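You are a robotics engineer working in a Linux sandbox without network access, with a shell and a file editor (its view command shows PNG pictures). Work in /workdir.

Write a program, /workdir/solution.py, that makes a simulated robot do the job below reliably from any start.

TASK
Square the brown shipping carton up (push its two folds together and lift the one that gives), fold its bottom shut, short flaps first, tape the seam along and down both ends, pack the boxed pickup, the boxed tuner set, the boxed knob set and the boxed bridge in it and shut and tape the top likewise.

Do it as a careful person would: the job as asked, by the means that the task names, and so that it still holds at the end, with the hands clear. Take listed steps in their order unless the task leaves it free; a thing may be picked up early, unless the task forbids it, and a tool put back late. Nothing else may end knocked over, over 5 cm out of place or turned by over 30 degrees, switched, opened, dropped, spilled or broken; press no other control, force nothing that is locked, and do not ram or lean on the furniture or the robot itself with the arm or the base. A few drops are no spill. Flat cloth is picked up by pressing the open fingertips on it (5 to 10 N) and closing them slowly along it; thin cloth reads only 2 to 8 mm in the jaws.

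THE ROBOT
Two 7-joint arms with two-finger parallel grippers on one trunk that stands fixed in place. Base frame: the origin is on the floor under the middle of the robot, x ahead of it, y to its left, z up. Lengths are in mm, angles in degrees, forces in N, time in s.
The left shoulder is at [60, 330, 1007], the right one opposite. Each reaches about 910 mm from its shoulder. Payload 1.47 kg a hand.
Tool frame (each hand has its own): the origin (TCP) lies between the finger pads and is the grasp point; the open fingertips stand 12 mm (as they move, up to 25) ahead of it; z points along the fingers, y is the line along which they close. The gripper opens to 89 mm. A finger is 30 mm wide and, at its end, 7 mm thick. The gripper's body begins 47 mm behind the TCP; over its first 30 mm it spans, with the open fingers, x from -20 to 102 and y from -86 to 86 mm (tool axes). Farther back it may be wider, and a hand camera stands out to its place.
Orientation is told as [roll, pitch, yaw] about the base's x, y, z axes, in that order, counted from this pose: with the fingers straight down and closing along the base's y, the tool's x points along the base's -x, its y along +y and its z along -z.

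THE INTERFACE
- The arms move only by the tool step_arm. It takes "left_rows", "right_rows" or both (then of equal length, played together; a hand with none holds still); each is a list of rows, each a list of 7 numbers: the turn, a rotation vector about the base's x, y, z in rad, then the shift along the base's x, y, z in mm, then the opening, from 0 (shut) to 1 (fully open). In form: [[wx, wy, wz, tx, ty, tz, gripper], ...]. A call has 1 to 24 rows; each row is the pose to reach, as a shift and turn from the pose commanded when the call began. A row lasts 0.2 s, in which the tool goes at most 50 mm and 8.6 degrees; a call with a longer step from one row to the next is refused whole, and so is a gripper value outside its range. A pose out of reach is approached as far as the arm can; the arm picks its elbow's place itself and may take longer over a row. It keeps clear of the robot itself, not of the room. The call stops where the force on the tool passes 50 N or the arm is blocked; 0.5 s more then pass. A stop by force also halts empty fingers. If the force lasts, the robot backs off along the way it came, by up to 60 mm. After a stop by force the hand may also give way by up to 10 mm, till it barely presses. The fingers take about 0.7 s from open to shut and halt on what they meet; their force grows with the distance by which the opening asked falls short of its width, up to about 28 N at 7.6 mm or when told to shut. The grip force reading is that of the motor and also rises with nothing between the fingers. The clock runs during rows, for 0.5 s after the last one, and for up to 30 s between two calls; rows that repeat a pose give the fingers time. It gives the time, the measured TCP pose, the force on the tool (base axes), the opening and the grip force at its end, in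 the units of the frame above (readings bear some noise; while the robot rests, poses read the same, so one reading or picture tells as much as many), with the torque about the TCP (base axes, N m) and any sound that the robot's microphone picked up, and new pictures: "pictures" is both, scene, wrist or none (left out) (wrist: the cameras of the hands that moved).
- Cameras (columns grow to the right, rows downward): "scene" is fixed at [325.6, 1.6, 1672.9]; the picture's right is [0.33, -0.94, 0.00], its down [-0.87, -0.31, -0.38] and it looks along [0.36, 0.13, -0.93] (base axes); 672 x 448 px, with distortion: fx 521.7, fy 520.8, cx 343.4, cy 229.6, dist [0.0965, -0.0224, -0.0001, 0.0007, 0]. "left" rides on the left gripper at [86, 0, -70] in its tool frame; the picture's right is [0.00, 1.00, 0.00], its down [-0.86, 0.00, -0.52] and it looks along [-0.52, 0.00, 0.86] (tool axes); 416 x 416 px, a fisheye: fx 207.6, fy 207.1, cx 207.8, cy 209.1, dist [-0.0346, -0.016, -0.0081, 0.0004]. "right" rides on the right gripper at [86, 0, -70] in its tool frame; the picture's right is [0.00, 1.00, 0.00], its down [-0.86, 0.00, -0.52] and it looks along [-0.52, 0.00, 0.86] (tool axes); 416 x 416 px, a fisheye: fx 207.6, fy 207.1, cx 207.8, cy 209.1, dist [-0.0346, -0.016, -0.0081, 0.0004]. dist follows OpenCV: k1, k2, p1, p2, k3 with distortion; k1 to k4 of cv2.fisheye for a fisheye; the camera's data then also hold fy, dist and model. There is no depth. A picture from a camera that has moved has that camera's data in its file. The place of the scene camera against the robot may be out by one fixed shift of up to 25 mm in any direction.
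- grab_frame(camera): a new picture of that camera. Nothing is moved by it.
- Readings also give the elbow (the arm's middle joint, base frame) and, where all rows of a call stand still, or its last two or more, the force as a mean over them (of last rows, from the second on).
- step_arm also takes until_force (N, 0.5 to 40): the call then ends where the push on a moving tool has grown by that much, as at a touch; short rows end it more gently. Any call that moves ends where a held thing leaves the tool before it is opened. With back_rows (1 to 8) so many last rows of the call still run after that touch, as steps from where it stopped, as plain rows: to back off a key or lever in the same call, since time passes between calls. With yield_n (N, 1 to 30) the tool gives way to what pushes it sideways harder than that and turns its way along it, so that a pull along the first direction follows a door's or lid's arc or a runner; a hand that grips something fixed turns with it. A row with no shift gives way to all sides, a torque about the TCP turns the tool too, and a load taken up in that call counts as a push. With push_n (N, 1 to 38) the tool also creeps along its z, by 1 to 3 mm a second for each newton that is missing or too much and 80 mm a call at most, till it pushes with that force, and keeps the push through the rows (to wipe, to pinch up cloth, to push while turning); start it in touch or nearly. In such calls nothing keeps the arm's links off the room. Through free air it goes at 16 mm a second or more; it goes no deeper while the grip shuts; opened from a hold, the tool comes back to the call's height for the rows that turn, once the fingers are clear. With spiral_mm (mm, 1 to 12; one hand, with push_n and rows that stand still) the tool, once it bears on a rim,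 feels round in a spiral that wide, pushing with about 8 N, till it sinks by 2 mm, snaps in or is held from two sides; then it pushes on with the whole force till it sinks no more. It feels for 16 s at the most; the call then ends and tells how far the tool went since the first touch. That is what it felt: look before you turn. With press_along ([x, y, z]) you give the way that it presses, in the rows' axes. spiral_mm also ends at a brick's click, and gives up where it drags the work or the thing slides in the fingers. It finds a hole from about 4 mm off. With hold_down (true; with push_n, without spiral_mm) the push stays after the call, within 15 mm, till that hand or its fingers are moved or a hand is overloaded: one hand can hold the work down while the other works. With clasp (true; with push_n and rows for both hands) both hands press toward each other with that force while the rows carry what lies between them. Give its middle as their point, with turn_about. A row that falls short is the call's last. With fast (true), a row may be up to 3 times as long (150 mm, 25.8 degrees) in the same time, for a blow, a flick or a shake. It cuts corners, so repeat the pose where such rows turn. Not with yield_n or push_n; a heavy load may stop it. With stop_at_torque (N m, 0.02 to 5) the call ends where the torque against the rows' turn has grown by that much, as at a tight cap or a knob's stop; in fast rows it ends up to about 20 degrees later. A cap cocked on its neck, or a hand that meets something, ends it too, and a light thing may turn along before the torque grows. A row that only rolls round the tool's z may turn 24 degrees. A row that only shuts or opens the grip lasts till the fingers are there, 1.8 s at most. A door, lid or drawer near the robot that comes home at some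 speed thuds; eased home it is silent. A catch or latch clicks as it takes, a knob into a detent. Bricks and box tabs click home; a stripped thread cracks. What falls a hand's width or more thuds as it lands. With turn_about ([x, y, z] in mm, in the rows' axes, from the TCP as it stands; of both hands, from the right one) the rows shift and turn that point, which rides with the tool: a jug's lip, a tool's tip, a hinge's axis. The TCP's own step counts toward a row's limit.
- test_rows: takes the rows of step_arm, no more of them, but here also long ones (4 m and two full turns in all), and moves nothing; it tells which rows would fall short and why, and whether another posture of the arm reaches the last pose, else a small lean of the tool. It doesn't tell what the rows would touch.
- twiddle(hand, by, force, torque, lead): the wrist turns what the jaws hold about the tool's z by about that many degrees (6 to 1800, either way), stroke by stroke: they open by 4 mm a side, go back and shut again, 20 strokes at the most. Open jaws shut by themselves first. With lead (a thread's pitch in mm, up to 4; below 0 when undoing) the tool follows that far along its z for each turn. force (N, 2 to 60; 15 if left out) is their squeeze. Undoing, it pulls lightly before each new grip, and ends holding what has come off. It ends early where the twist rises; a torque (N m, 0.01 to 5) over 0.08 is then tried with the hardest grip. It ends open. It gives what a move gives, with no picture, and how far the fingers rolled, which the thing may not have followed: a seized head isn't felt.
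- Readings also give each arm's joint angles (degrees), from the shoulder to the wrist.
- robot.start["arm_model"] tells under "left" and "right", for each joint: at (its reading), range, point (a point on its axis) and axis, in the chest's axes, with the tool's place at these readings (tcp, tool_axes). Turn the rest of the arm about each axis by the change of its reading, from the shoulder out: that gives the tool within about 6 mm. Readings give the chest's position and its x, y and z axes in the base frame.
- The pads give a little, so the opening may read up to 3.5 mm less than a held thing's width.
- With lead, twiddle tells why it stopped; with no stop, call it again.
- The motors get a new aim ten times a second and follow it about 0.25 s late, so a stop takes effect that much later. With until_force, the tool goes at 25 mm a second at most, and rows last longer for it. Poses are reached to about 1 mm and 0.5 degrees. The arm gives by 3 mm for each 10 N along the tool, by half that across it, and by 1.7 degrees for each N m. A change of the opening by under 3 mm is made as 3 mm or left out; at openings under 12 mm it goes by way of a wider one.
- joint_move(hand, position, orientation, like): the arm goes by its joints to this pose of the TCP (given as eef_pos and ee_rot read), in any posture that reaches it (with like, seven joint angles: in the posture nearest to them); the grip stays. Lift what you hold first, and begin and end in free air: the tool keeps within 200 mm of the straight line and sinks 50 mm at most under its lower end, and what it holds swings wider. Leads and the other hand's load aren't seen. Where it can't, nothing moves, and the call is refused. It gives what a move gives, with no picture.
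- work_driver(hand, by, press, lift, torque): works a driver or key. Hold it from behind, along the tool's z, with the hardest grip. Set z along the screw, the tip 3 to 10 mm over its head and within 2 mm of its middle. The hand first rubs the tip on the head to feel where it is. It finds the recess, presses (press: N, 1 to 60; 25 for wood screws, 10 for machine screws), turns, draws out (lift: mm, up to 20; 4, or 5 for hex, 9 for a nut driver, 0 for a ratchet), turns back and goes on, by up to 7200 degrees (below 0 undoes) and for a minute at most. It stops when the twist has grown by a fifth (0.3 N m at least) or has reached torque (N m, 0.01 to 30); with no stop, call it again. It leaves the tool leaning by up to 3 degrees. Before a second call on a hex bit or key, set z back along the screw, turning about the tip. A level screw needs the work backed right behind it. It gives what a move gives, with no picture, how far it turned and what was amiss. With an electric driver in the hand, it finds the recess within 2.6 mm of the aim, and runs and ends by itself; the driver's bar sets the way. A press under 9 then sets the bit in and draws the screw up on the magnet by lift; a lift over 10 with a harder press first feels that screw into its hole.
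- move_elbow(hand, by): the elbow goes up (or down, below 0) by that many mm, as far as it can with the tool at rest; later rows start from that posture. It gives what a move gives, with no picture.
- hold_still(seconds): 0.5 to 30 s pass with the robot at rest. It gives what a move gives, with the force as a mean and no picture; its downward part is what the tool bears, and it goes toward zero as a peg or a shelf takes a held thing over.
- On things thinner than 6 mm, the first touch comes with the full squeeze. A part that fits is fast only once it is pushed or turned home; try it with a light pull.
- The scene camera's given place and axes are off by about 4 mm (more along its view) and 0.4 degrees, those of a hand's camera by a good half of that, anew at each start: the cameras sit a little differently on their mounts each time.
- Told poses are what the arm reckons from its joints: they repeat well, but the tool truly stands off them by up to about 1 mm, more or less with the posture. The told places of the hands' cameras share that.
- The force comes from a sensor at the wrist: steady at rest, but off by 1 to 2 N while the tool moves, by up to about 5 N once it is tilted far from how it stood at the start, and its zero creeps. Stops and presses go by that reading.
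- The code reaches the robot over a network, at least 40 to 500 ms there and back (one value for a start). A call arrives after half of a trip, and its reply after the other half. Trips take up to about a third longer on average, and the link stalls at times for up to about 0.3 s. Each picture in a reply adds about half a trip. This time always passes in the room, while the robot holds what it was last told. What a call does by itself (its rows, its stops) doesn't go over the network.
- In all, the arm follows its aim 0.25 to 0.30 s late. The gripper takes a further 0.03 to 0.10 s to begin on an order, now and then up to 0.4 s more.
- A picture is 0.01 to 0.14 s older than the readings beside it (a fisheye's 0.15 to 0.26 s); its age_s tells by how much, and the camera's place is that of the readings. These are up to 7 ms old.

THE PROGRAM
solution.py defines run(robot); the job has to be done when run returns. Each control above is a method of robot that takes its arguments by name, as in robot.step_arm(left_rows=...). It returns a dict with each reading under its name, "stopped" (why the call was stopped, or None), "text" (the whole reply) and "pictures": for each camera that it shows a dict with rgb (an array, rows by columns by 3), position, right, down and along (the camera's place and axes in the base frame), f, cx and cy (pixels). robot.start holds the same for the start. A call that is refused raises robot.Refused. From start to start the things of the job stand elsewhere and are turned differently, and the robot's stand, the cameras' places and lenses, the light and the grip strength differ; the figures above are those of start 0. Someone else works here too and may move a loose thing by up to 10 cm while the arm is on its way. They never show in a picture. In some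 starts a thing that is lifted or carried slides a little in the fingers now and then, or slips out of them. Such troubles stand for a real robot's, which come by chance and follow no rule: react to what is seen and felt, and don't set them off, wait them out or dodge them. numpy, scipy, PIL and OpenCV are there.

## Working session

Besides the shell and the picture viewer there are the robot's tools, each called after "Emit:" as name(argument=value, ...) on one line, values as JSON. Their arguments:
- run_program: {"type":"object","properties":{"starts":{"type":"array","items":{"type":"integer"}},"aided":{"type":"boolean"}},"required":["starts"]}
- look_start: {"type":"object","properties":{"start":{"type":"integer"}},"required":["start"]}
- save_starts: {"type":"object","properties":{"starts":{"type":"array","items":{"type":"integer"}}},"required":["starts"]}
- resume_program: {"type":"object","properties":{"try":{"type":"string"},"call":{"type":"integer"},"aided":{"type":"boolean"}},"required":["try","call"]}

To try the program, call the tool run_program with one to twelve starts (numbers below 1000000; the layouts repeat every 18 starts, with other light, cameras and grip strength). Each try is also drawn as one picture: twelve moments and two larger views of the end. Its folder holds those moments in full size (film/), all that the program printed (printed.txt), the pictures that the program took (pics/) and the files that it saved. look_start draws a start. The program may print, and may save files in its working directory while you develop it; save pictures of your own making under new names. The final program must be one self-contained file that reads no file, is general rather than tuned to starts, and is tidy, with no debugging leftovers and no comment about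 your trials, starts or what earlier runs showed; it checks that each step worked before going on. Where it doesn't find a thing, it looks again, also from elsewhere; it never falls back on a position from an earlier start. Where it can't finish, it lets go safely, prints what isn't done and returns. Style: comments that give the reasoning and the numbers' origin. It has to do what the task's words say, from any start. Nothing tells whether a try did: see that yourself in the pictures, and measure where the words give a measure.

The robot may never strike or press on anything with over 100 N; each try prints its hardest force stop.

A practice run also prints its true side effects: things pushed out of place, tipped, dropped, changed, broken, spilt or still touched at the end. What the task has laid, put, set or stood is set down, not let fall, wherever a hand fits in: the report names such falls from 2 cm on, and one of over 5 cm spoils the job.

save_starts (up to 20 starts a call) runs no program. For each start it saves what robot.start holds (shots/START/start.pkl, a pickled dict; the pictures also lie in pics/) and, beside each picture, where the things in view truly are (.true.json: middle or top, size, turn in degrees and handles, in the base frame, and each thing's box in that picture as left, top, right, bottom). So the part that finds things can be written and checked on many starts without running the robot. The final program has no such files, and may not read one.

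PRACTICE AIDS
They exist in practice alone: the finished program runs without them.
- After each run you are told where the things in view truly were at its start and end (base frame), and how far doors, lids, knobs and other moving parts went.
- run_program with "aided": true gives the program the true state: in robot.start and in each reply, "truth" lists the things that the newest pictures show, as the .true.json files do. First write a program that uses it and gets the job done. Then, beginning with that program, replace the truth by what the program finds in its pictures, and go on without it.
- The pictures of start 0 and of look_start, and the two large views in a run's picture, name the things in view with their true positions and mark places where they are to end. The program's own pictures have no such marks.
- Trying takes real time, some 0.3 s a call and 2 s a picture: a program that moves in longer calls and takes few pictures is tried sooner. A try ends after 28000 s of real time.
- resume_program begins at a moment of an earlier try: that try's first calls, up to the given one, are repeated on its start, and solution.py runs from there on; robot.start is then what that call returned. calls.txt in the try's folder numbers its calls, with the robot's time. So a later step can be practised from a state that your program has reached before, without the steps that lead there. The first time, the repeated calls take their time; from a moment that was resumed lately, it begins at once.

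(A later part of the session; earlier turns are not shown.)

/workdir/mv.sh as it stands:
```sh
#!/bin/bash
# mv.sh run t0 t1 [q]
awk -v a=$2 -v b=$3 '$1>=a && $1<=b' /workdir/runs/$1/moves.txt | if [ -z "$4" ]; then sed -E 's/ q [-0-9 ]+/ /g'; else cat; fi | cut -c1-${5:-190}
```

Emit:
run_program(starts=[107,131,124,115,120,116,126,132], aided=true)

```text
start 107: the program ran to its end; ended at 729 s after 391 calls; force stops 0; side effects: none; picture: runs/055_start107/film.png
truly, at the start (base frame, mm): boxed pickup middle [654.0, 246.0, 758.0], turned -99.0 degrees; brown shipping carton inside top [552.0, 78.0, 818.0], turned -107.0 degrees; boxed tuner set middle [807.0, 145.0, 757.0], turned -100.0 degrees; boxed knob set middle [790.0, 12.0, 755.0], turned 32.0 degrees; boxed bridge middle [810.0, -154.0, 754.0], turned 130.0 degrees; brown shipping carton back bottom flap middle [465.0, -52.0, 751.0], turned to 0.0 degrees (shut 90.0, open 0.0); brown shipping carton back wall middle [550.0, -79.0, 751.0], turned to 178.0 degrees (shut 90.0, open 0.0); brown shipping carton left bottom flap middle [523.0, 118.0, 748.0], turned to 0.0 degrees (shut 90.0, open 0.0); brown shipping carton front bottom flap middle [510.0, 91.0, 742.0], turned to 0.0 degrees (shut 90.0, open 0.0); brown shipping carton back top flap middle [635.0, -105.0, 751.0], turned to 0.0 degrees (shut 90.0, open 0.0); brown shipping carton left wall middle [604.0, 93.0, 748.0], turned to 2.0 degrees (shut 90.0, open 0.0); red tape gun middle [607.0, -288.0, 769.0], turned -1.0 degrees
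truly, at the end (base frame, mm): brown shipping carton middle [560.0, 116.0, 792.0], turned -6.0 degrees; brown shipping carton right top flap middle [623.0, 32.0, 839.0], turned to 89.9 degrees (shut 90.0, open 0.0); brown shipping carton back top flap middle [553.0, 1.0, 843.0], turned to 90.1 degrees (shut 90.0, open 0.0); brown shipping carton right wall middle [661.0, 29.0, 792.0], turned to 88.3 degrees (shut 90.0, open 0.0); brown shipping carton left top flap middle [487.0, 48.0, 839.0], turned to 89.9 degrees (shut 90.0, open 0.0); brown shipping carton left wall middle [449.0, 50.0, 792.0], turned to 88.3 degrees (shut 90.0, open 0.0); brown shipping carton front top flap middle [557.0, 78.0, 843.0], turned to 90.2 degrees (shut 90.0, open 0.0); brown shipping carton back wall middle [549.0, -37.0, 792.0], turned to 91.7 degrees (shut 90.0, open 0.0); red tape gun middle [606.0, -288.0, 769.0], turned 0.0 degrees; carton leaflet middle [1049.0, 59.0, 873.0], turned -90.0 degrees
truly, parts that move: brown shipping carton back bottom flap turns from 90 (shut) to 0 (open) degrees: 0 at the start, -0.2 to 90.3 on the way, 90 at the end; brown shipping carton back wall turns from 90 (shut) to 0 (open) degrees: 178 at the start, 45 to 178 on the way, 91.7 at the end; brown shipping carton left bottom flap turns from 90 (shut) to 0 (open) degrees: 0 at the start, 0 to 123.1 on the way, 89.7 at the end; brown shipping carton front bottom flap turns from 90 (shut) to 0 (open) degrees: 0 at the start, -0.1 to 90.2 on the way, 90 at the end; brown shipping carton back top flap turns from 90 (shut) to 0 (open) degrees: 0 at the start, -1.5 to 90.1 on the way, 90.1 at the end; brown shipping carton left wall turns from 90 (shut) to 0 (open) degrees: 2 at the start, 2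 to 135 on the way, 88.3 at the end; brown shipping carton left top flap turns from 90 (shut) to 0 (open) degrees: 0 at the start, 0 to 110 on the way, 89.9 at the end; brown shipping carton front top flap turns from 90 (shut) to 0 (open) degrees: 0 at the start, -0.7 to 90.2 on the way, 90.2 at the end

start 131: the program ran to its end; ended at 752 s after 378 calls; force stops 0; side effects: none; picture: runs/055_start131/film.png
truly, at the start (base frame, mm): boxed pickup middle [675.0, 104.0, 758.0], turned 0.0 degrees; brown shipping carton inside top [528.0, -73.0, 818.0], turned -86.0 degrees; boxed tuner set middle [840.0, -34.0, 757.0], turned -145.0 degrees; boxed knob set middle [818.0, -161.0, 755.0], turned -90.0 degrees; boxed bridge middle [804.0, -281.0, 754.0], turned -61.0 degrees; brown shipping carton back bottom flap middle [495.0, -225.0, 751.0], turned to 0.0 degrees (shut 90.0, open 0.0); brown shipping carton back wall middle [584.0, -219.0, 751.0], turned to 178.0 degrees (shut 90.0, open 0.0); brown shipping carton left bottom flap middle [486.0, -45.0, 748.0], turned to 0.0 degrees (shut 90.0, open 0.0); brown shipping carton front bottom flap middle [484.0, -76.0, 742.0], turned to 0.0 degrees (shut 90.0, open 0.0); brown shipping carton left wall middle [570.0, -39.0, 748.0], turned to 2.0 degrees (shut 90.0, open 0.0); brown shipping carton back top flap middle [672.0, -212.0, 751.0], turned to 0.0 degrees (shut 90.0, open 0.0); brown shipping carton left top flap middle [655.0, -33.0, 748.0], turned to 0.0 degrees (shut 90.0, open 0.0); red tape gun middle [659.0, -426.0, 769.0], turned -3.0 degrees; wound copper coil middle [705.0, 300.0, 746.0], turned -90.0 degrees; brown shipping carton front top flap middle [661.0,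 -63.0, 742.0], turned to 0.0 degrees (shut 90.0, open 0.0); flat ceramic magnet middle [755.0, 300.0, 743.0], turned -90.0 degrees
truly, at the end (base frame, mm): brown shipping carton middle [560.0, 19.0, 792.0], turned -9.0 degrees; brown shipping carton right top flap middle [618.0, -69.0, 839.0], turned to 89.7 degrees (shut 90.0, open 0.0); brown shipping carton back top flap middle [546.0, -95.0, 844.0], turned to 89.3 degrees (shut 90.0, open 0.0); brown shipping carton right wall middle [656.0, -74.0, 792.0], turned to 88.3 degrees (shut 90.0, open 0.0); brown shipping carton left top flap middle [483.0, -45.0, 839.0], turned to 89.7 degrees (shut 90.0, open 0.0); brown shipping carton left wall middle [445.0, -40.0, 792.0], turned to 88.3 degrees (shut 90.0, open 0.0); brown shipping carton front top flap middle [554.0, -18.0, 843.0], turned to 89.5 degrees (shut 90.0, open 0.0); brown shipping carton back wall middle [540.0, -133.0, 792.0], turned to 91.7 degrees (shut 90.0, open 0.0); red tape gun middle [659.0, -426.0, 769.0], turned 0.0 degrees; carton leaflet middle [1042.0, -206.0, 873.0], turned -98.0 degrees
truly, parts that move: brown shipping carton back bottom flap turns from 90 (shut) to 0 (open) degrees: 0 at the start, -1.1 to 90.3 on the way, 90 at the end; brown shipping carton back wall turns from 90 (shut) to 0 (open) degrees: 178 at the start, 45 to 178 on the way, 91.7 at the end; brown shipping carton left bottom flap turns from 90 (shut) to 0 (open) degrees: 0 at the start, 0 to 122.1 on the way, 89.7 at the end; brown shipping carton front bottom flap turns from 90 (shut) to 0 (open) degrees: 0 at the start, -1.4 to 90.3 on the way, 90 at the end; brown shipping carton left wall turns from 90 (shut) to 0 (open) degrees: 2 at the start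, 2 to 135 on the way, 88.3 at the end; brown shipping carton back top flap turns from 90 (shut) to 0 (open) degrees: 0 at the start, -0.6 to 89.8 on the way, 89.3 at the end; brown shipping carton left top flap turns from 90 (shut) to 0 (open) degrees: 0 at the start, 0 to 108.5 on the way, 89.7 at the end; brown shipping carton front top flap turns from 90 (shut) to 0 (open) degrees: 0 at the start, 0 to 89.5 on the way, 89.5 at the end

start 124: the program ran to its end; ended at 911 s after 400 calls; force stops 0; side effects: none; picture: runs/055_start124/film.png
truly, at the start (base frame, mm): boxed pickup middle [678.0, 92.0, 758.0], turned -100.0 degrees; brown shipping carton inside top [590.0, -99.0, 818.0], turned -94.0 degrees; boxed tuner set middle [801.0, -31.0, 757.0], turned -91.0 degrees; boxed knob set middle [812.0, -165.0, 755.0], turned -103.0 degrees; boxed bridge middle [777.0, -304.0, 754.0], turned -92.0 degrees; brown shipping carton back bottom flap middle [535.0, -246.0, 751.0], turned to 0.0 degrees (shut 90.0, open 0.0); brown shipping carton left bottom flap middle [552.0, -67.0, 748.0], turned to 0.0 degrees (shut 90.0, open 0.0); brown shipping carton front bottom flap middle [546.0, -96.0, 742.0], turned to 0.0 degrees (shut 90.0, open 0.0); brown shipping carton left wall middle [636.0, -72.0, 748.0], turned to 2.0 degrees (shut 90.0, open 0.0); brown shipping carton back wall middle [624.0, -252.0, 751.0], turned to 178.0 degrees (shut 90.0, open 0.0); wound copper coil middle [705.0, 300.0, 746.0], turned -90.0 degrees; brown shipping carton left top flap middle [721.0, -78.0, 748.0], turned to 0.0 degrees (shut 90.0, open 0.0); flat ceramic magnet middle [755.0, 300.0, 743.0], turned -90.0 degrees; brown shipping carton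 back top flap middle [713.0, -258.0, 751.0], turned to 0.0 degrees (shut 90.0, open 0.0)
truly, at the end (base frame, mm): brown shipping carton middle [560.0, 117.0, 792.0], turned -7.0 degrees; brown shipping carton right top flap middle [621.0, 31.0, 839.0], turned to 89.8 degrees (shut 90.0, open 0.0); brown shipping carton back top flap middle [550.0, 1.0, 843.0], turned to 90.0 degrees (shut 90.0, open 0.0); brown shipping carton right wall middle [659.0, 28.0, 792.0], turned to 88.8 degrees (shut 90.0, open 0.0); brown shipping carton left top flap middle [484.0, 49.0, 839.0], turned to 89.8 degrees (shut 90.0, open 0.0); brown shipping carton left wall middle [446.0, 52.0, 792.0], turned to 88.8 degrees (shut 90.0, open 0.0); brown shipping carton front top flap middle [555.0, 79.0, 843.0], turned to 90.1 degrees (shut 90.0, open 0.0); brown shipping carton back wall middle [545.0, -36.0, 792.0], turned to 91.2 degrees (shut 90.0, open 0.0); carton leaflet middle [957.0, -85.0, 873.0], turned -89.0 degrees; wound copper coil middle [705.0, 300.0, 746.0], turned -90.0 degrees; flat ceramic magnet middle [755.0, 300.0, 743.0], turned -90.0 degrees; red tape gun middle [663.0, -432.0, 769.0], turned 1.0 degrees; steel pole piece middle [911.0, 252.0, 756.0], turned -90.0 degrees
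truly, parts that move: brown shipping carton back bottom flap turns from 90 (shut) to 0 (open) degrees: 0 at the start, 0 to 90.3 on the way, 90 at the end; brown shipping carton left bottom flap turns from 90 (shut) to 0 (open) degrees: 0 at the start, 0 to 121.8 on the way, 89.7 at the end; brown shipping carton front bottom flap turns from 90 (shut) to 0 (open) degrees: 0 at the start, 0 to 90.3 on the way, 90 at the end; brown shipping carton left wall turns from 90 (shut) to 0 (open) degrees: 2 at the start, 2 to 135 on the way, 88.8 at the end; brown shipping carton back wall turns from 90 (shut) to 0 (open) degrees: 178 at the start, 45 to 178 on the way, 91.2 at the end; brown shipping carton left top flap turns from 90 (shut) to 0 (open) degrees: 0 at the start, 0 to 109.9 on the way, 89.8 at the end; brown shipping carton back top flap turns from 90 (shut) to 0 (open) degrees: 0 at the start, -1.2 to 90.1 on the way, 90 at the end; brown shipping carton front top flap turns from 90 (shut) to 0 (open) degrees: 0 at the start, -0.9 to 90.1 on the way, 90.1 at the end
[518] Trying to pack the knob set: the right hand does not feel the surface where it was seen.

start 115: the program ran to its end; ended at 695 s after 387 calls; force stops 0; side effects: none; picture: runs/055_start115/film.png
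truly, at the start (base frame, mm): boxed pickup middle [728.0, 149.0, 758.0], turned 144.0 degrees; brown shipping carton inside top [545.0, -64.0, 818.0], turned -119.0 degrees; boxed tuner set middle [787.0, -5.0, 757.0], turned 30.0 degrees; boxed knob set middle [779.0, -137.0, 755.0], turned 73.0 degrees; boxed bridge middle [783.0, -263.0, 754.0], turned 0.0 degrees; brown shipping carton back wall middle [512.0, -217.0, 751.0], turned to 178.0 degrees (shut 90.0, open 0.0); brown shipping carton back bottom flap middle [434.0, -174.0, 751.0], turned to 0.0 degrees (shut 90.0, open 0.0); brown shipping carton left bottom flap middle [524.0, -18.0, 748.0], turned to 0.0 degrees (shut 90.0, open 0.0); brown shipping carton front bottom flap middle [506.0, -42.0, 742.0], turned to 0.0 degrees (shut 90.0, open 0.0); brown shipping carton back top flap middle [589.0, -260.0, 751.0], turned to 0.0 degrees (shut 90.0, open 0.0); brown shipping carton left wall middle [599.0, -59.0, 748.0], turned to 2.0 degrees (shut 90.0, open 0.0); brown shipping carton front top flap middle [662.0, -128.0, 742.0], turned to 0.0 degrees (shut 90.0, open 0.0); red tape gun middle [665.0, -390.0, 769.0], turned 5.0 degrees; brown shipping carton left top flap middle [673.0, -100.0, 748.0], turned to 0.0 degrees (shut 90.0, open 0.0); wound copper coil middle [655.0, 350.0, 746.0], turned -90.0 degrees; flat ceramic magnet middle [705.0, 350.0, 743.0], turned -90.0 degrees
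truly, at the end (base frame, mm): brown shipping carton middle [509.0, 118.0, 792.0], turned -6.0 degrees; brown shipping carton right top flap middle [571.0, 33.0, 839.0], turned to 89.9 degrees (shut 90.0, open 0.0); brown shipping carton back top flap middle [501.0, 3.0, 843.0], turned to 90.1 degrees (shut 90.0, open 0.0); brown shipping carton right wall middle [609.0, 30.0, 792.0], turned to 88.5 degrees (shut 90.0, open 0.0); brown shipping carton left top flap middle [435.0, 49.0, 839.0], turned to 89.9 degrees (shut 90.0, open 0.0); brown shipping carton left wall middle [397.0, 52.0, 792.0], turned to 88.5 degrees (shut 90.0, open 0.0); brown shipping carton front top flap middle [505.0, 80.0, 843.0], turned to 90.2 degrees (shut 90.0, open 0.0); brown shipping carton back wall middle [497.0, -35.0, 792.0], turned to 91.5 degrees (shut 90.0, open 0.0); carton leaflet middle [972.0, -55.0, 873.0], turned -90.0 degrees; red tape gun middle [665.0, -389.0, 769.0], turned 5.0 degrees; wound copper coil middle [655.0, 350.0, 746.0], turned -90.0 degrees
truly, parts that move: brown shipping carton back wall turns from 90 (shut) to 0 (open) degrees: 178 at the start, 45 to 178 on the way, 91.5 at the end; brown shipping carton back bottom flap turns from 90 (shut) to 0 (open) degrees: 0 at the start, -0.1 to 90.3 on the way, 90 at the end; brown shipping carton left bottom flap turns from 90 (shut) to 0 (open) degrees: 0 at the start, 0 to 124 on the way, 89.7 at the end; brown shipping carton front bottom flap turns from 90 (shut) to 0 (open) degrees: 0 at the start, -0.1 to 90.3 on the way, 90 at the end; brown shipping carton back top flap turns from 90 (shut) to 0 (open) degrees: 0 at the start, -1.5 to 90.1 on the way, 90.1 at the end; brown shipping carton left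 wall turns from 90 (shut) to 0 (open) degrees: 2 at the start, 2 to 135 on the way, 88.5 at the end; brown shipping carton front top flap turns from 90 (shut) to 0 (open) degrees: 0 at the start, -1.1 to 90.2 on the way, 90.2 at the end; brown shipping carton left top flap turns from 90 (shut) to 0 (open) degrees: 0 at the start, 0 to 109.2 on the way, 89.9 at the end
[403] Trying to pack the knob set: the knob set is no longer where it was.
[431] Trying to pack the knob set: no hand gets at it.

start 120: the program ran to its end; ended at 695 s after 371 calls; force stops 0; side effects: none; picture: runs/055_start120/film.png
truly, at the start (base frame, mm): brown shipping carton middle [514.0, 2.0, 742.0], turned -91.0 degrees; boxed pickup middle [461.0, 179.0, 758.0], turned -64.0 degrees; brown shipping carton inside top [469.0, 3.0, 818.0], turned -91.0 degrees; boxed tuner set middle [742.0, 54.0, 757.0], turned -7.0 degrees; boxed knob set middle [764.0, 165.0, 755.0], turned -137.0 degrees; boxed bridge middle [778.0, -106.0, 754.0], turned 68.0 degrees; brown shipping carton back bottom flap middle [422.0, -146.0, 751.0], turned to 0.0 degrees (shut 90.0, open 0.0); brown shipping carton back wall middle [511.0, -148.0, 751.0], turned to 178.0 degrees (shut 90.0, open 0.0); wound copper coil middle [605.0, 350.0, 746.0], turned -90.0 degrees; brown shipping carton left wall middle [514.0, 32.0, 748.0], turned to 2.0 degrees (shut 90.0, open 0.0); brown shipping carton left bottom flap middle [429.0, 34.0, 748.0], turned to 0.0 degrees (shut 90.0, open 0.0); flat ceramic magnet middle [655.0, 350.0, 743.0], turned -90.0 degrees; brown shipping carton front bottom flap middle [425.0, 4.0, 742.0], turned to 0.0 degrees (shut 90.0, open 0.0); brown shipping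 carton back top flap middle [600.0, -149.0, 751.0], turned to 0.0 degrees (shut 90.0, open 0.0); brown shipping carton left top flap middle [599.0, 31.0, 748.0], turned to 0.0 degrees (shut 90.0, open 0.0); brown shipping carton front top flap middle [602.0, 1.0, 742.0], turned to 0.0 degrees (shut 90.0, open 0.0)
truly, at the end (base frame, mm): brown shipping carton middle [510.0, 54.0, 792.0], turned -13.0 degrees; brown shipping carton right top flap middle [561.0, -37.0, 839.0], turned to 89.7 degrees (shut 90.0, open 0.0); brown shipping carton back top flap middle [488.0, -59.0, 843.0], turned to 90.0 degrees (shut 90.0, open 0.0); brown shipping carton right wall middle [599.0, -45.0, 792.0], turned to 88.7 degrees (shut 90.0, open 0.0); brown shipping carton left top flap middle [428.0, -5.0, 839.0], turned to 89.7 degrees (shut 90.0, open 0.0); brown shipping carton left wall middle [390.0, 2.0, 792.0], turned to 88.7 degrees (shut 90.0, open 0.0); brown shipping carton front top flap middle [501.0, 17.0, 843.0], turned to 90.1 degrees (shut 90.0, open 0.0); brown shipping carton back wall middle [479.0, -96.0, 792.0], turned to 91.3 degrees (shut 90.0, open 0.0); red tape gun middle [600.0, -377.0, 769.0], turned 1.0 degrees; carton leaflet middle [960.0, -92.0, 873.0], turned -85.0 degrees
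truly, parts that move: brown shipping carton back bottom flap turns from 90 (shut) to 0 (open) degrees: 0 at the start, -1.5 to 90.3 on the way, 90 at the end; brown shipping carton back wall turns from 90 (shut) to 0 (open) degrees: 178 at the start, 45 to 178 on the way, 91.3 at the end; brown shipping carton left wall turns from 90 (shut) to 0 (open) degrees: 2 at the start, 2 to 135 on the way, 88.7 at the end; brown shipping carton left bottom flap turns from 90 (shut) to 0 (open) degrees: 0 at the start, 0 to 121.9 on the way, 89.7 at the end; brown shipping carton front bottom flap turns from 90 (shut) to 0 (open) degrees: 0 at the start, -1.8 to 90.3 on the way, 90 at the end; brown shipping carton back top flap turns from 90 (shut) to 0 (open) degrees: 0 at the start, -1.2 to 90 on the way, 90 at the end; brown shipping carton left top flap turns from 90 (shut) to 0 (open) degrees: 0 at the start, 0 to 109.7 on the way, 89.7 at the end; brown shipping carton front top flap turns from 90 (shut) to 0 (open) degrees: 0 at the start, 0 to 90.1 on the way, 90.1 at the end

start 116: the program ran to its end; ended at 412 s after 217 calls; force stops 0; side effects: none; picture: runs/055_start116/film.png
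truly, at the start (base frame, mm): boxed pickup middle [607.0, 270.0, 758.0], turned 168.0 degrees; brown shipping carton inside top [520.0, 70.0, 818.0], turned -90.0 degrees; boxed tuner set middle [745.0, 176.0, 757.0], turned 96.0 degrees; boxed knob set middle [805.0, 0.0, 755.0], turned -123.0 degrees; boxed bridge middle [798.0, -123.0, 754.0], turned 63.0 degrees; brown shipping carton back bottom flap middle [476.0, -80.0, 751.0], turned to 0.0 degrees (shut 90.0, open 0.0); brown shipping carton back wall middle [565.0, -80.0, 751.0], turned to 178.0 degrees (shut 90.0, open 0.0); brown shipping carton left bottom flap middle [480.0, 100.0, 748.0], turned to 0.0 degrees (shut 90.0, open 0.0); red tape gun middle [563.0, -282.0, 769.0], turned 0.0 degrees; brown shipping carton front bottom flap middle [476.0, 70.0, 742.0], turned to 0.0 degrees (shut 90.0, open 0.0); brown shipping carton left wall middle [565.0, 100.0, 748.0], turned to 2.0 degrees (shut 90.0, open 0.0); brown shipping carton back top flap middle [654.0, -80.0, 751.0], turned to 0.0 degrees (shut 90.0, open 0.0); brown shipping carton left top flap middle [650.0, 100.0, 748.0], turned to 0.0 degrees (shut 90.0, open 0.0); brown shipping carton front top flap middle [654.0, 70.0, 742.0], turned to 0.0 degrees (shut 90.0, open 0.0); wound copper coil middle [655.0, 450.0, 746.0], turned -90.0 degrees
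truly, at the end (base frame, mm): brown shipping carton middle [510.0, 115.0, 792.0], turned -7.0 degrees; boxed pickup middle [449.0, 41.0, 765.0], turned -173.0 degrees; brown shipping carton inside top [501.0, 39.0, 748.0], turned -7.0 degrees; boxed tuner set middle [556.0, 33.0, 764.0], turned 175.0 degrees; boxed knob set middle [805.0, 0.0, 755.0], turned -123.0 degrees; boxed bridge middle [798.0, -123.0, 754.0], turned 63.0 degrees; brown shipping carton front top flap middle [510.0, 116.0, 881.0], turned to -1.3 degrees (shut 90.0, open 0.0); brown shipping carton back top flap middle [495.0, -39.0, 881.0], turned to -1.3 degrees (shut 90.0, open 0.0); brown shipping carton left top flap middle [396.0, 51.0, 877.0], turned to 0.0 degrees (shut 90.0, open 0.0); brown shipping carton right top flap middle [608.0, 26.0, 877.0], turned to 1.0 degrees (shut 90.0, open 0.0); red tape gun middle [562.0, -283.0, 769.0], turned 0.0 degrees; brown shipping carton back wall middle [495.0, -38.0, 792.0], turned to 91.5 degrees (shut 90.0, open 0.0); brown shipping carton left wall middle [396.0, 51.0, 792.0], turned to 88.5 degrees (shut 90.0, open 0.0); brown shipping carton right wall middle [609.0, 26.0, 792.0], turned to 88.5 degrees (shut 90.0, open 0.0); brown shipping carton front bottom flap middle [505.0, 77.0, 742.0], turned to 90.2 degrees (shut 90.0, open 0.0); brown shipping carton left bottom flap middle [434.0, 48.0, 746.0], turned to 89.9 degrees (shut 90.0, open 0.0)
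truly, parts that move: brown shipping carton back bottom flap turns from 90 (shut) to 0 (open) degrees: 0 at the start, -0.8 to 90.3 on the way, 90.2 at the end; brown shipping carton back wall turns from 90 (shut) to 0 (open) degrees: 178 at the start, 45 to 178 on the way, 91.5 at the end; brown shipping carton left bottom flap turns from 90 (shut) to 0 (open) degrees: 0 at the start, 0 to 122.5 on the way, 89.9 at the end; brown shipping carton front bottom flap turns from 90 (shut) to 0 (open) degrees: 0 at the start, -1.5 to 90.3 on the way, 90.2 at the end; brown shipping carton left wall turns from 90 (shut) to 0 (open) degrees: 2 at the start, 2 to 135 on the way, 88.5 at the end; brown shipping carton back top flap turns from 90 (shut) to 0 (open) degrees: 0 at the start, -1.3 to 2.1 on the way, -1.3 at the end; brown shipping carton left top flap turns from 90 (shut) to 0 (open) degrees: 0 at the start, 0 to 0 on the way, 0 at the end; brown shipping carton front top flap turns from 90 (shut) to 0 (open) degrees: 0 at the start, -1.3 to 7 on the way, -1.3 at the end
[355] Trying to pack the knob set: no hand gets at it.
[372] Trying to pack the knob set: no hand gets at it.
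[382] Trying to pack the knob set: no hand gets at it.
[392] Trying to pack the knob set: no hand gets at it.
[402] Trying to pack the knob set: no hand gets at it.
[412] Stopped: five tries to pack the knob set failed. Not done: pack the knob set; pack the bridge; fold the short top flaps; fold the long top flaps; tape the top; put the gun back.

start 126: the program ran to its end; ended at 713 s after 351 calls; force stops 0; side effects: none; picture: runs/055_start126/film.png
truly, at the start (base frame, mm): boxed pickup middle [758.0, 323.0, 758.0], turned 79.0 degrees; brown shipping carton inside top [570.0, 120.0, 818.0], turned -90.0 degrees; boxed tuner set middle [822.0, 186.0, 757.0], turned -99.0 degrees; boxed knob set middle [638.0, 279.0, 755.0], turned 81.0 degrees; boxed bridge middle [824.0, -74.0, 754.0], turned 12.0 degrees; brown shipping carton left bottom flap middle [530.0, 150.0, 748.0], turned to 0.0 degrees (shut 90.0, open 0.0); brown shipping carton back bottom flap middle [526.0, -30.0, 751.0], turned to 0.0 degrees (shut 90.0, open 0.0); brown shipping carton front bottom flap middle [526.0, 120.0, 742.0], turned to 0.0 degrees (shut 90.0, open 0.0); brown shipping carton back wall middle [615.0, -30.0, 751.0], turned to 178.0 degrees (shut 90.0, open 0.0); brown shipping carton left wall middle [615.0, 150.0, 748.0], turned to 2.0 degrees (shut 90.0, open 0.0); red tape gun middle [613.0, -232.0, 769.0], turned 0.0 degrees; brown shipping carton back top flap middle [704.0, -30.0, 751.0], turned to 0.0 degrees (shut 90.0, open 0.0); brown shipping carton left top flap middle [700.0, 150.0, 748.0], turned to 0.0 degrees (shut 90.0, open 0.0); brown shipping carton front top flap middle [704.0, 120.0, 742.0], turned to 0.0 degrees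 (shut 90.0, open 0.0); wound copper coil middle [705.0, 500.0, 746.0], turned -90.0 degrees
truly, at the end (base frame, mm): brown shipping carton middle [557.0, 133.0, 792.0], turned -7.0 degrees; brown shipping carton right top flap middle [618.0, 48.0, 839.0], turned to 89.8 degrees (shut 90.0, open 0.0); brown shipping carton back top flap middle [547.0, 18.0, 843.0], turned to 90.0 degrees (shut 90.0, open 0.0); brown shipping carton right wall middle [656.0, 44.0, 792.0], turned to 88.4 degrees (shut 90.0, open 0.0); brown shipping carton left top flap middle [482.0, 66.0, 839.0], turned to 89.8 degrees (shut 90.0, open 0.0); brown shipping carton left wall middle [443.0, 69.0, 792.0], turned to 88.4 degrees (shut 90.0, open 0.0); brown shipping carton front top flap middle [552.0, 95.0, 843.0], turned to 90.1 degrees (shut 90.0, open 0.0); brown shipping carton back wall middle [543.0, -20.0, 792.0], turned to 91.6 degrees (shut 90.0, open 0.0); red tape gun middle [610.0, -229.0, 769.0], turned 1.0 degrees; carton leaflet middle [1004.0, 30.0, 873.0], turned -90.0 degrees
truly, parts that move: brown shipping carton left bottom flap turns from 90 (shut) to 0 (open) degrees: 0 at the start, 0 to 124.2 on the way, 89.7 at the end; brown shipping carton back bottom flap turns from 90 (shut) to 0 (open) degrees: 0 at the start, -0.1 to 90.3 on the way, 90 at the end; brown shipping carton front bottom flap turns from 90 (shut) to 0 (open) degrees: 0 at the start, 0 to 90.3 on the way, 90 at the end; brown shipping carton back wall turns from 90 (shut) to 0 (open) degrees: 178 at the start, 45 to 178 on the way, 91.6 at the end; brown shipping carton left wall turns from 90 (shut) to 0 (open) degrees: 2 at the start, 2 to 135 on the way, 88.4 at the end; brown shipping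 carton back top flap turns from 90 (shut) to 0 (open) degrees: 0 at the start, -1.5 to 90.1 on the way, 90 at the end; brown shipping carton left top flap turns from 90 (shut) to 0 (open) degrees: 0 at the start, 0 to 109.1 on the way, 89.8 at the end; brown shipping carton front top flap turns from 90 (shut) to 0 (open) degrees: 0 at the start, -1 to 90.1 on the way, 90.1 at the end

start 132: the program ran to its end; ended at 644 s after 369 calls; force stops 0; side effects: none; picture: runs/055_start132/film.png
truly, at the start (base frame, mm): boxed pickup middle [739.0, 90.0, 758.0], turned -115.0 degrees; brown shipping carton inside top [494.0, -46.0, 818.0], turned -94.0 degrees; boxed tuner set middle [725.0, -37.0, 757.0], turned 146.0 degrees; boxed knob set middle [533.0, 135.0, 755.0], turned 20.0 degrees; boxed bridge middle [752.0, -172.0, 754.0], turned 93.0 degrees; brown shipping carton back bottom flap middle [439.0, -192.0, 751.0], turned to 0.0 degrees (shut 90.0, open 0.0); brown shipping carton back wall middle [527.0, -199.0, 751.0], turned to 178.0 degrees (shut 90.0, open 0.0); brown shipping carton front bottom flap middle [450.0, -43.0, 742.0], turned to 0.0 degrees (shut 90.0, open 0.0); brown shipping carton left bottom flap middle [456.0, -13.0, 748.0], turned to 0.0 degrees (shut 90.0, open 0.0); brown shipping carton back top flap middle [616.0, -206.0, 751.0], turned to 0.0 degrees (shut 90.0, open 0.0); brown shipping carton left wall middle [541.0, -19.0, 748.0], turned to 2.0 degrees (shut 90.0, open 0.0); red tape gun middle [518.0, -377.0, 769.0], turned 5.0 degrees; brown shipping carton front top flap middle [627.0, -56.0, 742.0], turned to 0.0 degrees (shut 90.0, open 0.0); brown shipping carton left top flap middle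 [626.0, -26.0, 748.0], turned to 0.0 degrees (shut 90.0, open 0.0); wound copper coil middle [605.0, 350.0, 746.0], turned -90.0 degrees; flat ceramic magnet middle [655.0, 350.0, 743.0], turned -90.0 degrees
truly, at the end (base frame, mm): brown shipping carton middle [501.0, 65.0, 792.0], turned -13.0 degrees; brown shipping carton right top flap middle [553.0, -27.0, 839.0], turned to 89.7 degrees (shut 90.0, open 0.0); brown shipping carton back top flap middle [480.0, -49.0, 843.0], turned to 90.0 degrees (shut 90.0, open 0.0); brown shipping carton left top flap middle [419.0, 6.0, 839.0], turned to 89.7 degrees (shut 90.0, open 0.0); brown shipping carton right wall middle [590.0, -35.0, 792.0], turned to 88.1 degrees (shut 90.0, open 0.0); brown shipping carton left wall middle [382.0, 13.0, 792.0], turned to 88.1 degrees (shut 90.0, open 0.0); brown shipping carton front top flap middle [492.0, 27.0, 843.0], turned to 90.0 degrees (shut 90.0, open 0.0); brown shipping carton back wall middle [471.0, -86.0, 792.0], turned to 91.9 degrees (shut 90.0, open 0.0); red tape gun middle [519.0, -377.0, 769.0], turned 5.0 degrees; carton leaflet middle [935.0, -130.0, 873.0], turned -85.0 degrees
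truly, parts that move: brown shipping carton back bottom flap turns from 90 (shut) to 0 (open) degrees: 0 at the start, -1 to 90.3 on the way, 90 at the end; brown shipping carton back wall turns from 90 (shut) to 0 (open) degrees: 178 at the start, 45 to 178 on the way, 91.9 at the end; brown shipping carton front bottom flap turns from 90 (shut) to 0 (open) degrees: 0 at the start, -1.5 to 90.3 on the way, 90 at the end; brown shipping carton left bottom flap turns from 90 (shut) to 0 (open) degrees: 0 at the start, 0 to 123.5 on the way, 89.7 at the end; brown shipping carton back top flap turns from 90 (shut) to 0 (open) degrees: 0 at the start, -0.6 to 90 on the way, 90 at the end; brown shipping carton left wall turns from 90 (shut) to 0 (open) degrees: 2 at the start, 2 to 135 on the way, 88.1 at the end; brown shipping carton front top flap turns from 90 (shut) to 0 (open) degrees: 0 at the start, 0 to 90 on the way, 90 at the end; brown shipping carton left top flap turns from 90 (shut) to 0 (open) degrees: 0 at the start, 0 to 110.3 on the way, 89.7 at the end
[408] Trying to pack the knob set: the knob set is no longer where it was.
```

```bash
cd /workdir; grep -n "knob\|bridge\|leaflet\|mat\|gun" runs/055_start116/dev.txt | cut -c1-200 | tail -30; ./mv.sh 055_start116 330 375 | cut -c1-200
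```

```text
5:14 wake.survey.spot box bridge (799, -126) turned 61 [0.73, 0.43, 0.39] err -2.1 -2.0 -1.7 t0.6
9:32 _ach.square.survey.spot gun  (521, -302) turned 0 [0.73, 0.72] err +0.0 -2.6 +0.4 t0.5
12:32 _ach.square.survey.spot box knob set (794, -132) turned 61 [0.69, 0.68, 0.65] err +116.8 +63.1 -176.1 t0.5
13:32 _ach.square.survey.spot box bridge (800, -126) turned 60 [0.75, 0.74, 0.48] err -2.2 -2.9 -3.0 t0.5
33:157 _ach.tape.fetch_gun.approach.spot gun  (522, -299) turned 0 [0.79, 0.79] err +0.8 -0.4 +0.0 t0.4
34:159 _ach.tape.fetch_gun.approach.spot gun  (521, -299) turned 0 [0.79, 0.79] err +0.4 -0.4 +0.0 t0.4
39:229 _ach.tape.return_gun.spot gun  (521, -301) turned 0 [0.79, 0.78] err +1.4 -1.2 +0.2 t0.4
44:== put the gun back 239.7
60:== pack the knob set 354.8
61:!!! Trying to pack the knob set: no hand gets at it.
62:372 _ach.survey.spot gun  (520, -304) turned 0 [0.76, 0.76] err -0.1 -3.5 +0.2 t0.4
63:372 _ach.survey.spot box knob set (795, -131) turned 64 [0.7, 0.7, 0.66] err +115.6 +62.7 -173.2 t0.5
64:372 _ach.survey.spot box bridge (799, -126) turned 61 [0.74, 0.74, 0.45] err -1.9 -2.3 -2.2 t0.5
65:!!! Trying to pack the knob set: no hand gets at it.
66:382 _ach.survey.spot gun  (520, -304) turned 0 [0.76, 0.76] err -0.1 -3.5 +0.2 t0.4
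67:382 _ach.survey.spot box knob set (795, -131) turned 64 [0.7, 0.69, 0.66] err +115.6 +62.7 -173.2 t0.4
68:382 _ach.survey.spot box bridge (799, -126) turned 61 [0.76, 0.76, 0.45] err -1.9 -2.3 -2.2 t0.4
69:!!! Trying to pack the knob set: no hand gets at it.
70:392 _ach.survey.spot gun  (520, -304) turned 0 [0.76, 0.76] err -0.1 -3.5 +0.2 t0.4
71:392 _ach.survey.spot box knob set (795, -132) turned 64 [0.7, 0.66, 0.65] err +115.9 +63.0 -173.2 t0.5
72:392 _ach.survey.spot box bridge (800, -125) turned 60 [0.74, 0.74, 0.41] err -1.3 -2.9 -3.0 t0.5
73:!!! Trying to pack the knob set: no hand gets at it.
74:402 _ach.survey.spot gun  (520, -304) turned 0 [0.76, 0.76] err -0.1 -3.5 +0.2 t0.5
75:402 _ach.survey.spot box knob set (795, -131) turned 64 [0.7, 0.65, 0.65] err +115.6 +62.7 -173.2 t0.5
76:402 _ach.survey.spot box bridge (800, -124) turned 61 [0.73, 0.73, 0.44] err -0.3 -2.3 -1.7 t0.5
77:!!! Trying to pack the knob set: no hand gets at it.
78:412 _ach.survey.spot gun  (520, -304) turned 0 [0.76, 0.76] err -0.1 -3.5 +0.2 t0.4
79:412 _ach.survey.spot box knob set (795, -131) turned 64 [0.7, 0.66, 0.65] err +115.6 +62.7 -173.2 t0.4
80:412 _ach.survey.spot box bridge (800, -125) turned 60 [0.73, 0.73, 0.45] err -1.3 -2.9 -3.0 t0.4
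81:!!! Stopped: five tries to pack the knob set failed. Not done: pack the knob set; pack the bridge; fold the short top flaps; fold the long top flaps; tape the top; put the gun back.
333.7 stow:2009 |l 588 88 1000 F -0.7 -0.4 -1.9 w50/16 
336.7 stow:2009 |l 530 36 1000 F -0.8 -0.2 -1.8 w50/16 
338.5 set_box:1636 |l 529 36 972 F -0.7 -0.5 -1.9 w50/17 
344.5 set_box:1637 |l 529 35 839 F -0.7 -0.5 -1.6 w50/17 
345.9 set_box:1638 |l 545 34 836 F -1.9 0.2 -1.2 w50/16 
348.7 set_box:1639 |l 545 34 794 F -0.9 -0.7 -1.8 w49/16 stopped in row 11 (left hand): the force on the tool changed by as much as 
349.7 set_box:1645 |l 545 34 795 F -0.8 -0.5 0.2 w53/0 
350.9 set_box:1646 |l 544 34 819 F -0.4 -0.5 0.0 w53/0 
352.0 set_box:1648 |l 545 34 819 F -0.6 -0.6 0.0 w27/0 
354.8 set_box:1652 |l 528 37 1000 F -0.6 -0.7 0.4 w27/0 
367.6 travel:1750 |l 523 146 1040 F -0.6 -0.4 -0.2 w89/0 |r 520 -200 1060 F -0.3 -0.7 -0.1 w89/0 
370.7 travel:1750 |l 520 200 1061 F -0.6 -0.8 0.1 w89/0 |r 520 -200 1060 F -0.4 -0.6 0.0 w89/0 
```

```bash
cd /workdir && cat src/p9_dev.py; sed -n 1,104p src/p2_plan.py
```

```text
# ---- dev only: logs against the truth
import json, sys, time as _time
CN = 'brown shipping carton'
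_T = {}
def _log(*a): open('dev.txt', 'a').write(' '.join(map(str, a)) + '\n')
def _who():
    f = sys._getframe(2); names = []
    while f:
        if isinstance(f.f_locals.get('self'), Job) and f.f_code.co_name not in ('attempt', 'achieve', '<genexpr>', '<listcomp>', '<setcomp>'): names.append(f.f_code.co_name)
        f = f.f_back
    return '.'.join(names[::-1])
def _picture(self, hand):
    o = self.robot.grab_frame(camera=hand); self.arms.now = {**self.arms.now, **o}; c = o['pictures'][hand]
    tr = o.get('truth') or []
    if isinstance(tr, dict): tr = tr.get('things', [])
    for t in tr: _T[t['name']] = t
    open('views.jsonl', 'a').write(json.dumps(dict(tag=_who(), cam=hand, position=list(map(float, c['position'])), truth=tr,
        now={k: v for k, v in self.arms.now.items() if k.startswith(('left_', 'right_', 'time'))})) + '\n')
    _T['time'] = self.arms.now['time']
    return c
Eyes.picture = _picture
def _err(a, b, period=360):
    d = (a.c - b.c) @ b.R; return '%+.1f %+.1f %+.1f' % (d[0], d[1], wrap(a.yaw - b.yaw, period))
def _angles():
    return ' '.join(f"{n[22:].replace(' flap','').replace('bottom','B').replace('top','T').replace(' wall','W').replace(' ','')}={t['now']:.0f}"
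                    for n, t in sorted(_T.items()) if n.startswith(CN) and 'now' in t and abs(t['now']) >= 1.5 and 'back wall' not in n and 'right wall' not in n)
def _true(kind, r, a):
    T = _T
    if kind == 'find_flat':
        t = T[CN + ' back wall']; v = -unit(t['axis']); c = np.array(t['centre']) + 75 * np.cross(Z, v); t = Place(c[0], c[1], 740, bearing(v))
    if kind == 'find_gun':
        t = T['red tape gun']; t = Place(*(np.array(t['centre']) + turn(Z, t['yaw']) @ (-42, -17, 0))[:2], 769, t['yaw'])
    if kind == 'find_box':
        t = T['boxed ' + a[2]]; t = Place(*t['centre'], t['yaw'])
    if kind == 'find_carton':
        q = T[CN]; yaw = wrap(q['yaw'], 180); P = Place(0, 0, 0, yaw); ins = np.array(T[CN + ' inside']['top']); rc = np.array(q['centre'])
        c = rc + 76.5 * np.sign((ins - rc) @ P.u) * P.u; t = Place(c[0], c[1], rc[2], yaw)
        return (f"err {_err(r[0], t)}" if r else f'true {t}') + f" z{rc[2]:.0f} tilt{q['tilt']} {_angles()}"
    return f'err {_err(r, t)}' if r else f'true {t}'
_best = best_of; _scores = []
def best_of(fits, least):
    fits = list(fits); _scores[:] = sorted((round(float(s), 2) for _, s in fits), reverse=True)[:3]
    if sys._getframe(1).f_code.co_name == 'packed':
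        b = max(fits, key=lambda f: f[1])[0]; t = _T.get('boxed ' + b.name)
        _log('   packed', b.name, _scores, t and (_err(b, Place(*t['centre'], t['yaw']), 180), t['centre'][2], t['tilt']))
    return _best(fits, least)
def _wrap(kind):
    f = globals()[kind]
    def g(*a, **k):
        t0 = _time.process_time(); r = f(*a, **k)
        try: tr = _true(kind, r, a)
        except Exception as e: tr = ''
        shown = (r[0], list(r[1].values())[::2]) if kind == 'find_carton' and r else r
        _log(f"{_T.get('time', 0):.0f} {_who()} {kind[5:] if kind[:4] == 'find' else kind}", a[2] if kind == 'find_box' else a[3] if kind == 'flap_angle' else '', shown, _scores if kind[:4] == 'find' else '', tr, 't%.1f' % (_time.process_time() - t0))
        return r
    globals()[kind] = g
for _k in ('find_flat', 'find_gun', 'find_box', 'find_carton', 'flap_angle', 'tape_shows'): _wrap(_k)
_seat = Eyes.gun_seat
def _gun_seat(self, last):
    s = _seat(self, last); tr = ''
    if 'red tape gun' in _T:
        t = _T['red tape gun']; p, R = self.arms.pose('right')[:2]
        C = R.T @ (np.array(t['centre']) - p); H = R.T @ (np.array(t['handles'][0]) - p)
        d = math.degrees(math.atan2((C - H)[2], (C - H)[0])); Rg = turn(Y, -d); pg = C - Rg @ (42, C[1], 0)
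        tr = f'true {pg.round(1)} {d:.1f} y{C[1]:.1f} roller err ' + (str((s.p + s.R @ ROLLER - pg - Rg @ ROLLER).round(1)) if s else '')
    _log(f"{_T['time']:.0f}   seat", s and s.p.round(1), _scores[:1], tr)
    return s
Eyes.gun_seat = _gun_seat
_send = Arms._send
def _logged(self, rows, until):
    try:
        return _send(self, rows, until)
    finally:
        f = sys._getframe(1)
        while f.f_code.co_name in ('move', 'both', 'grip', 'through', '_restore', '<lambda>', 'press'): f = f.f_back
        o = self.now; j = lambda v, n=0: ' '.join(f'{x:.{n}f}' for x in v)
        s = f"{o['time']:.1f} {f.f_code.co_name}:{f.f_lineno}"
        for h in rows[0]: s += f" |{h[0]} {j(o[h + '_eef_pos'])} F {j(o[h + '_ft_force'], 1)} w{o[h + '_grip_width']:.0f}/{o[h + '_grip_force']:.0f} q {j(o[h + '_joint angles'])}"
        open('moves.txt', 'a').write(s + ' ' + str(o.get('heard') or '') + ' ' + (o['stopped'] or '')[:75] + '\n')
Arms._send = _logged
_print = print
def print(*a): _print('[%.0f]' % _T.get('time', 0), *a); _log('!!!', *a)
_achieve = Job.achieve
def _ach(self, what, how, check):
    _log('==', what, self.arms.now['time'])
    _achieve(self, what, how, check)
Job.achieve = _ach


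# ------------------------------------------------------------------ planning

def block_outline(place, long, wide):
    """Points round a block's footprint."""
    steps = np.linspace(-0.5, 0.5, 7)
    return np.array([place.at(a * long, b * wide) for a in steps for b in steps if 0.5 in (abs(a), abs(b))])


def gun_outline(gun):
    """Points round the gun as it lies: handle, roll and head (u is the roll's side)."""
    handle = [(e, u) for e in np.linspace(HANDLE_END, 20, 8) for u in (-HANDLE_HALF, HANDLE_HALF)]
    roll = [(ROLL[0] + ROLL_RADIUS * cos(a), -ROLL[1] + ROLL_RADIUS * sin(a)) for a in range(0, 360, 20)]
    head = [(140, 15), (175, 0), (195, -33), (183, -46), (140, -25)]
    return np.array([gun.at(e, u) for e, u in handle + roll + head])


def packing_pose(carton):
    """The most that packing asks of an arm: a box above the flaps at the far end."""
    return entry_pose(stack_pose(carton, *BOXES['tuner set'], FLOOR, 14), FLOOR)


def cheapest(places, quick, slow):
    """The place with the least sum of two costs; the slow one is only worked out where it can matter."""
    best, least = None, math.inf
    for cost, place in sorted(((quick(place), place) for place in places), key=lambda pair: pair[0]):
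        if cost >= least:
            break
        cost += slow(place)
        if cost < least:
            best, least = place, cost
    return best


class Bench:
    """What stands on the table, as last seen."""

    def __init__(self, mat, leaflet):
        # The table ends 25 mm before the mat and 20 to its right; to its left lie loose guitar parts.
        self.front, self.left = mat.c[0] - MAT_DEEP, mat.c[1] + MAT_WIDE
        self.area = (self.front - 25, mat.c[1] - MAT_WIDE - 20), (max(leaflet.c[0], mat.c[0] + MAT_DEEP) + 30, self.left + 170)
        self.leaflet = leaflet
        self.gun, self.boxes = None, dict.fromkeys(BOXES)       # the boxes that are still to be packed

    def before_leaflet(self, points):
        """The room between points and the leaflet, which leans back."""
        return np.min((self.leaflet.c - points) @ (self.leaflet.e - 0.2 * Z))

    def box_outlines(self, but=None):
        return [block_outline(box, *box.size[:2]) for name, box in self.boxes.items() if name != but]

    def squaring_place(self, flat, mirror, goal):
        """The nearest place where the fingers have room at both folds."""
        outlines = [gun_outline(self.gun), *self.box_outlines()]

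        def crowding(place):
            corners = block_outline(place, 2 * HALF_HIGH, 2 * FLAT_WIDE + 80)
            total = 0.02 * place.off(flat) + 4 * (place.off(flat) > 1)
            total += max(0, 3 - flat.towards(place, 0.5).gap(outlines[0], FLAT_DEEP, FLAT_WIDE))
            for outline in outlines:
                # A finger stands 8 mm off its fold and is 30 wide; the pair spans 90.
                room = min(place.gap(outline, FLAT_DEEP, FLAT_WIDE), place.gap(outline, 45, FLAT_WIDE + 40))
                total += float(np.interp(room, [-200, 3, 6, 20], [410, 6, 2, 0]))
            total += max(0, self.front + 20 - corners[:, 0].min())      # flaps may overhang, walls not
            total += 0.3 * max(0, corners[:, 1].max() - self.left - 100)
            return total + 0.5 * max(0, abs(place.yaw + 5) - 15)

        def awkwardness(place):
            total = sum(strain(hand, beside_fold(place, side, 120)) for hand, side in HANDS.items())
            total += self.tightness(tips(place.at(0, -65 * mirror, 20), leaning(-mirror * place.u, 32), 0.7, -PAD))
            return 0.3 * (total + pitches(*(lying_place(place, mirror), goal)[::mirror])[0])

        return cheapest((Place(flat.c[0] + dx, flat.c[1] + dy, TABLE, flat.yaw + turned)
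                         for dx in range(-120, 41, 10) for dy in range(-90, 91, 10)
                         for turned in (0, -20, -10, -5, 5, 10, 20)), crowding, awkwardness)

    def standing_places(self, z):
        places = (Place(x, y, z, yaw) for x in range(360, 601, 10) for y in range(-160, 201, 10)
                  for yaw in (-18, -12, -6, 0))
        return [place for place in places if place.c[0] > self.front + 90 and place.c[1] < self.left]

    def taping_place(self, z, now=None):
        """Where the gun reaches both ends of the carton; it stays where it is `now` if that will do."""
        gun, boxes = gun_outline(self.gun), self.box_outlines()

        def crowding(place):
            total = max(0, 95 - place.gap(gun, HALF_LONG, HALF_WIDE))
            for box in boxes:
                gap = place.gap(box, HALF_LONG, HALF_WIDE)
                total += max(0, 30 - gap) + 0.05 * max(0, 75 - gap)
            total += max(0, self.front + HALF_LONG - place.c[0]) + max(0, 255 - self.before_leaflet(place.raised(TABLE).c))
            total += max(0, place.c[1] + 60 - self.left) - 4 * (place is now)
            return total + 0.01 * abs(place.c[1] - 30) + 0.01 * abs(place.c[0] - 500) + 0.1 * abs(place.yaw + 6)

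        def awkwardness(place):
            rollers = ((HALF_LONG + 25, LID + 12, FAR_PITCH), (-HALF_LONG - 12, LID + 12, NEAR_PITCH),
                       (-HALF_LONG - 12, LID - 50, NEAR_PITCH), (-HALF_LONG - 32, LID + 50, 55))
            total = sum(strain('right', gun_pose(place.at(e, 0, up), place.e, pitch)) for e, up, pitch in rollers) / 2
            total += strain('left', holding_pose(place, 50))
            if self.boxes:
                cost, back, _ = pitches(place, place)
                total += cost + self.tightness(*map(clasp(place.raised(UPRIGHT + 20), back, HALF_WIDE + 25), (1, -1)))
                total += sum(strain(hand, packing_pose(place)) for hand in HANDS)
```

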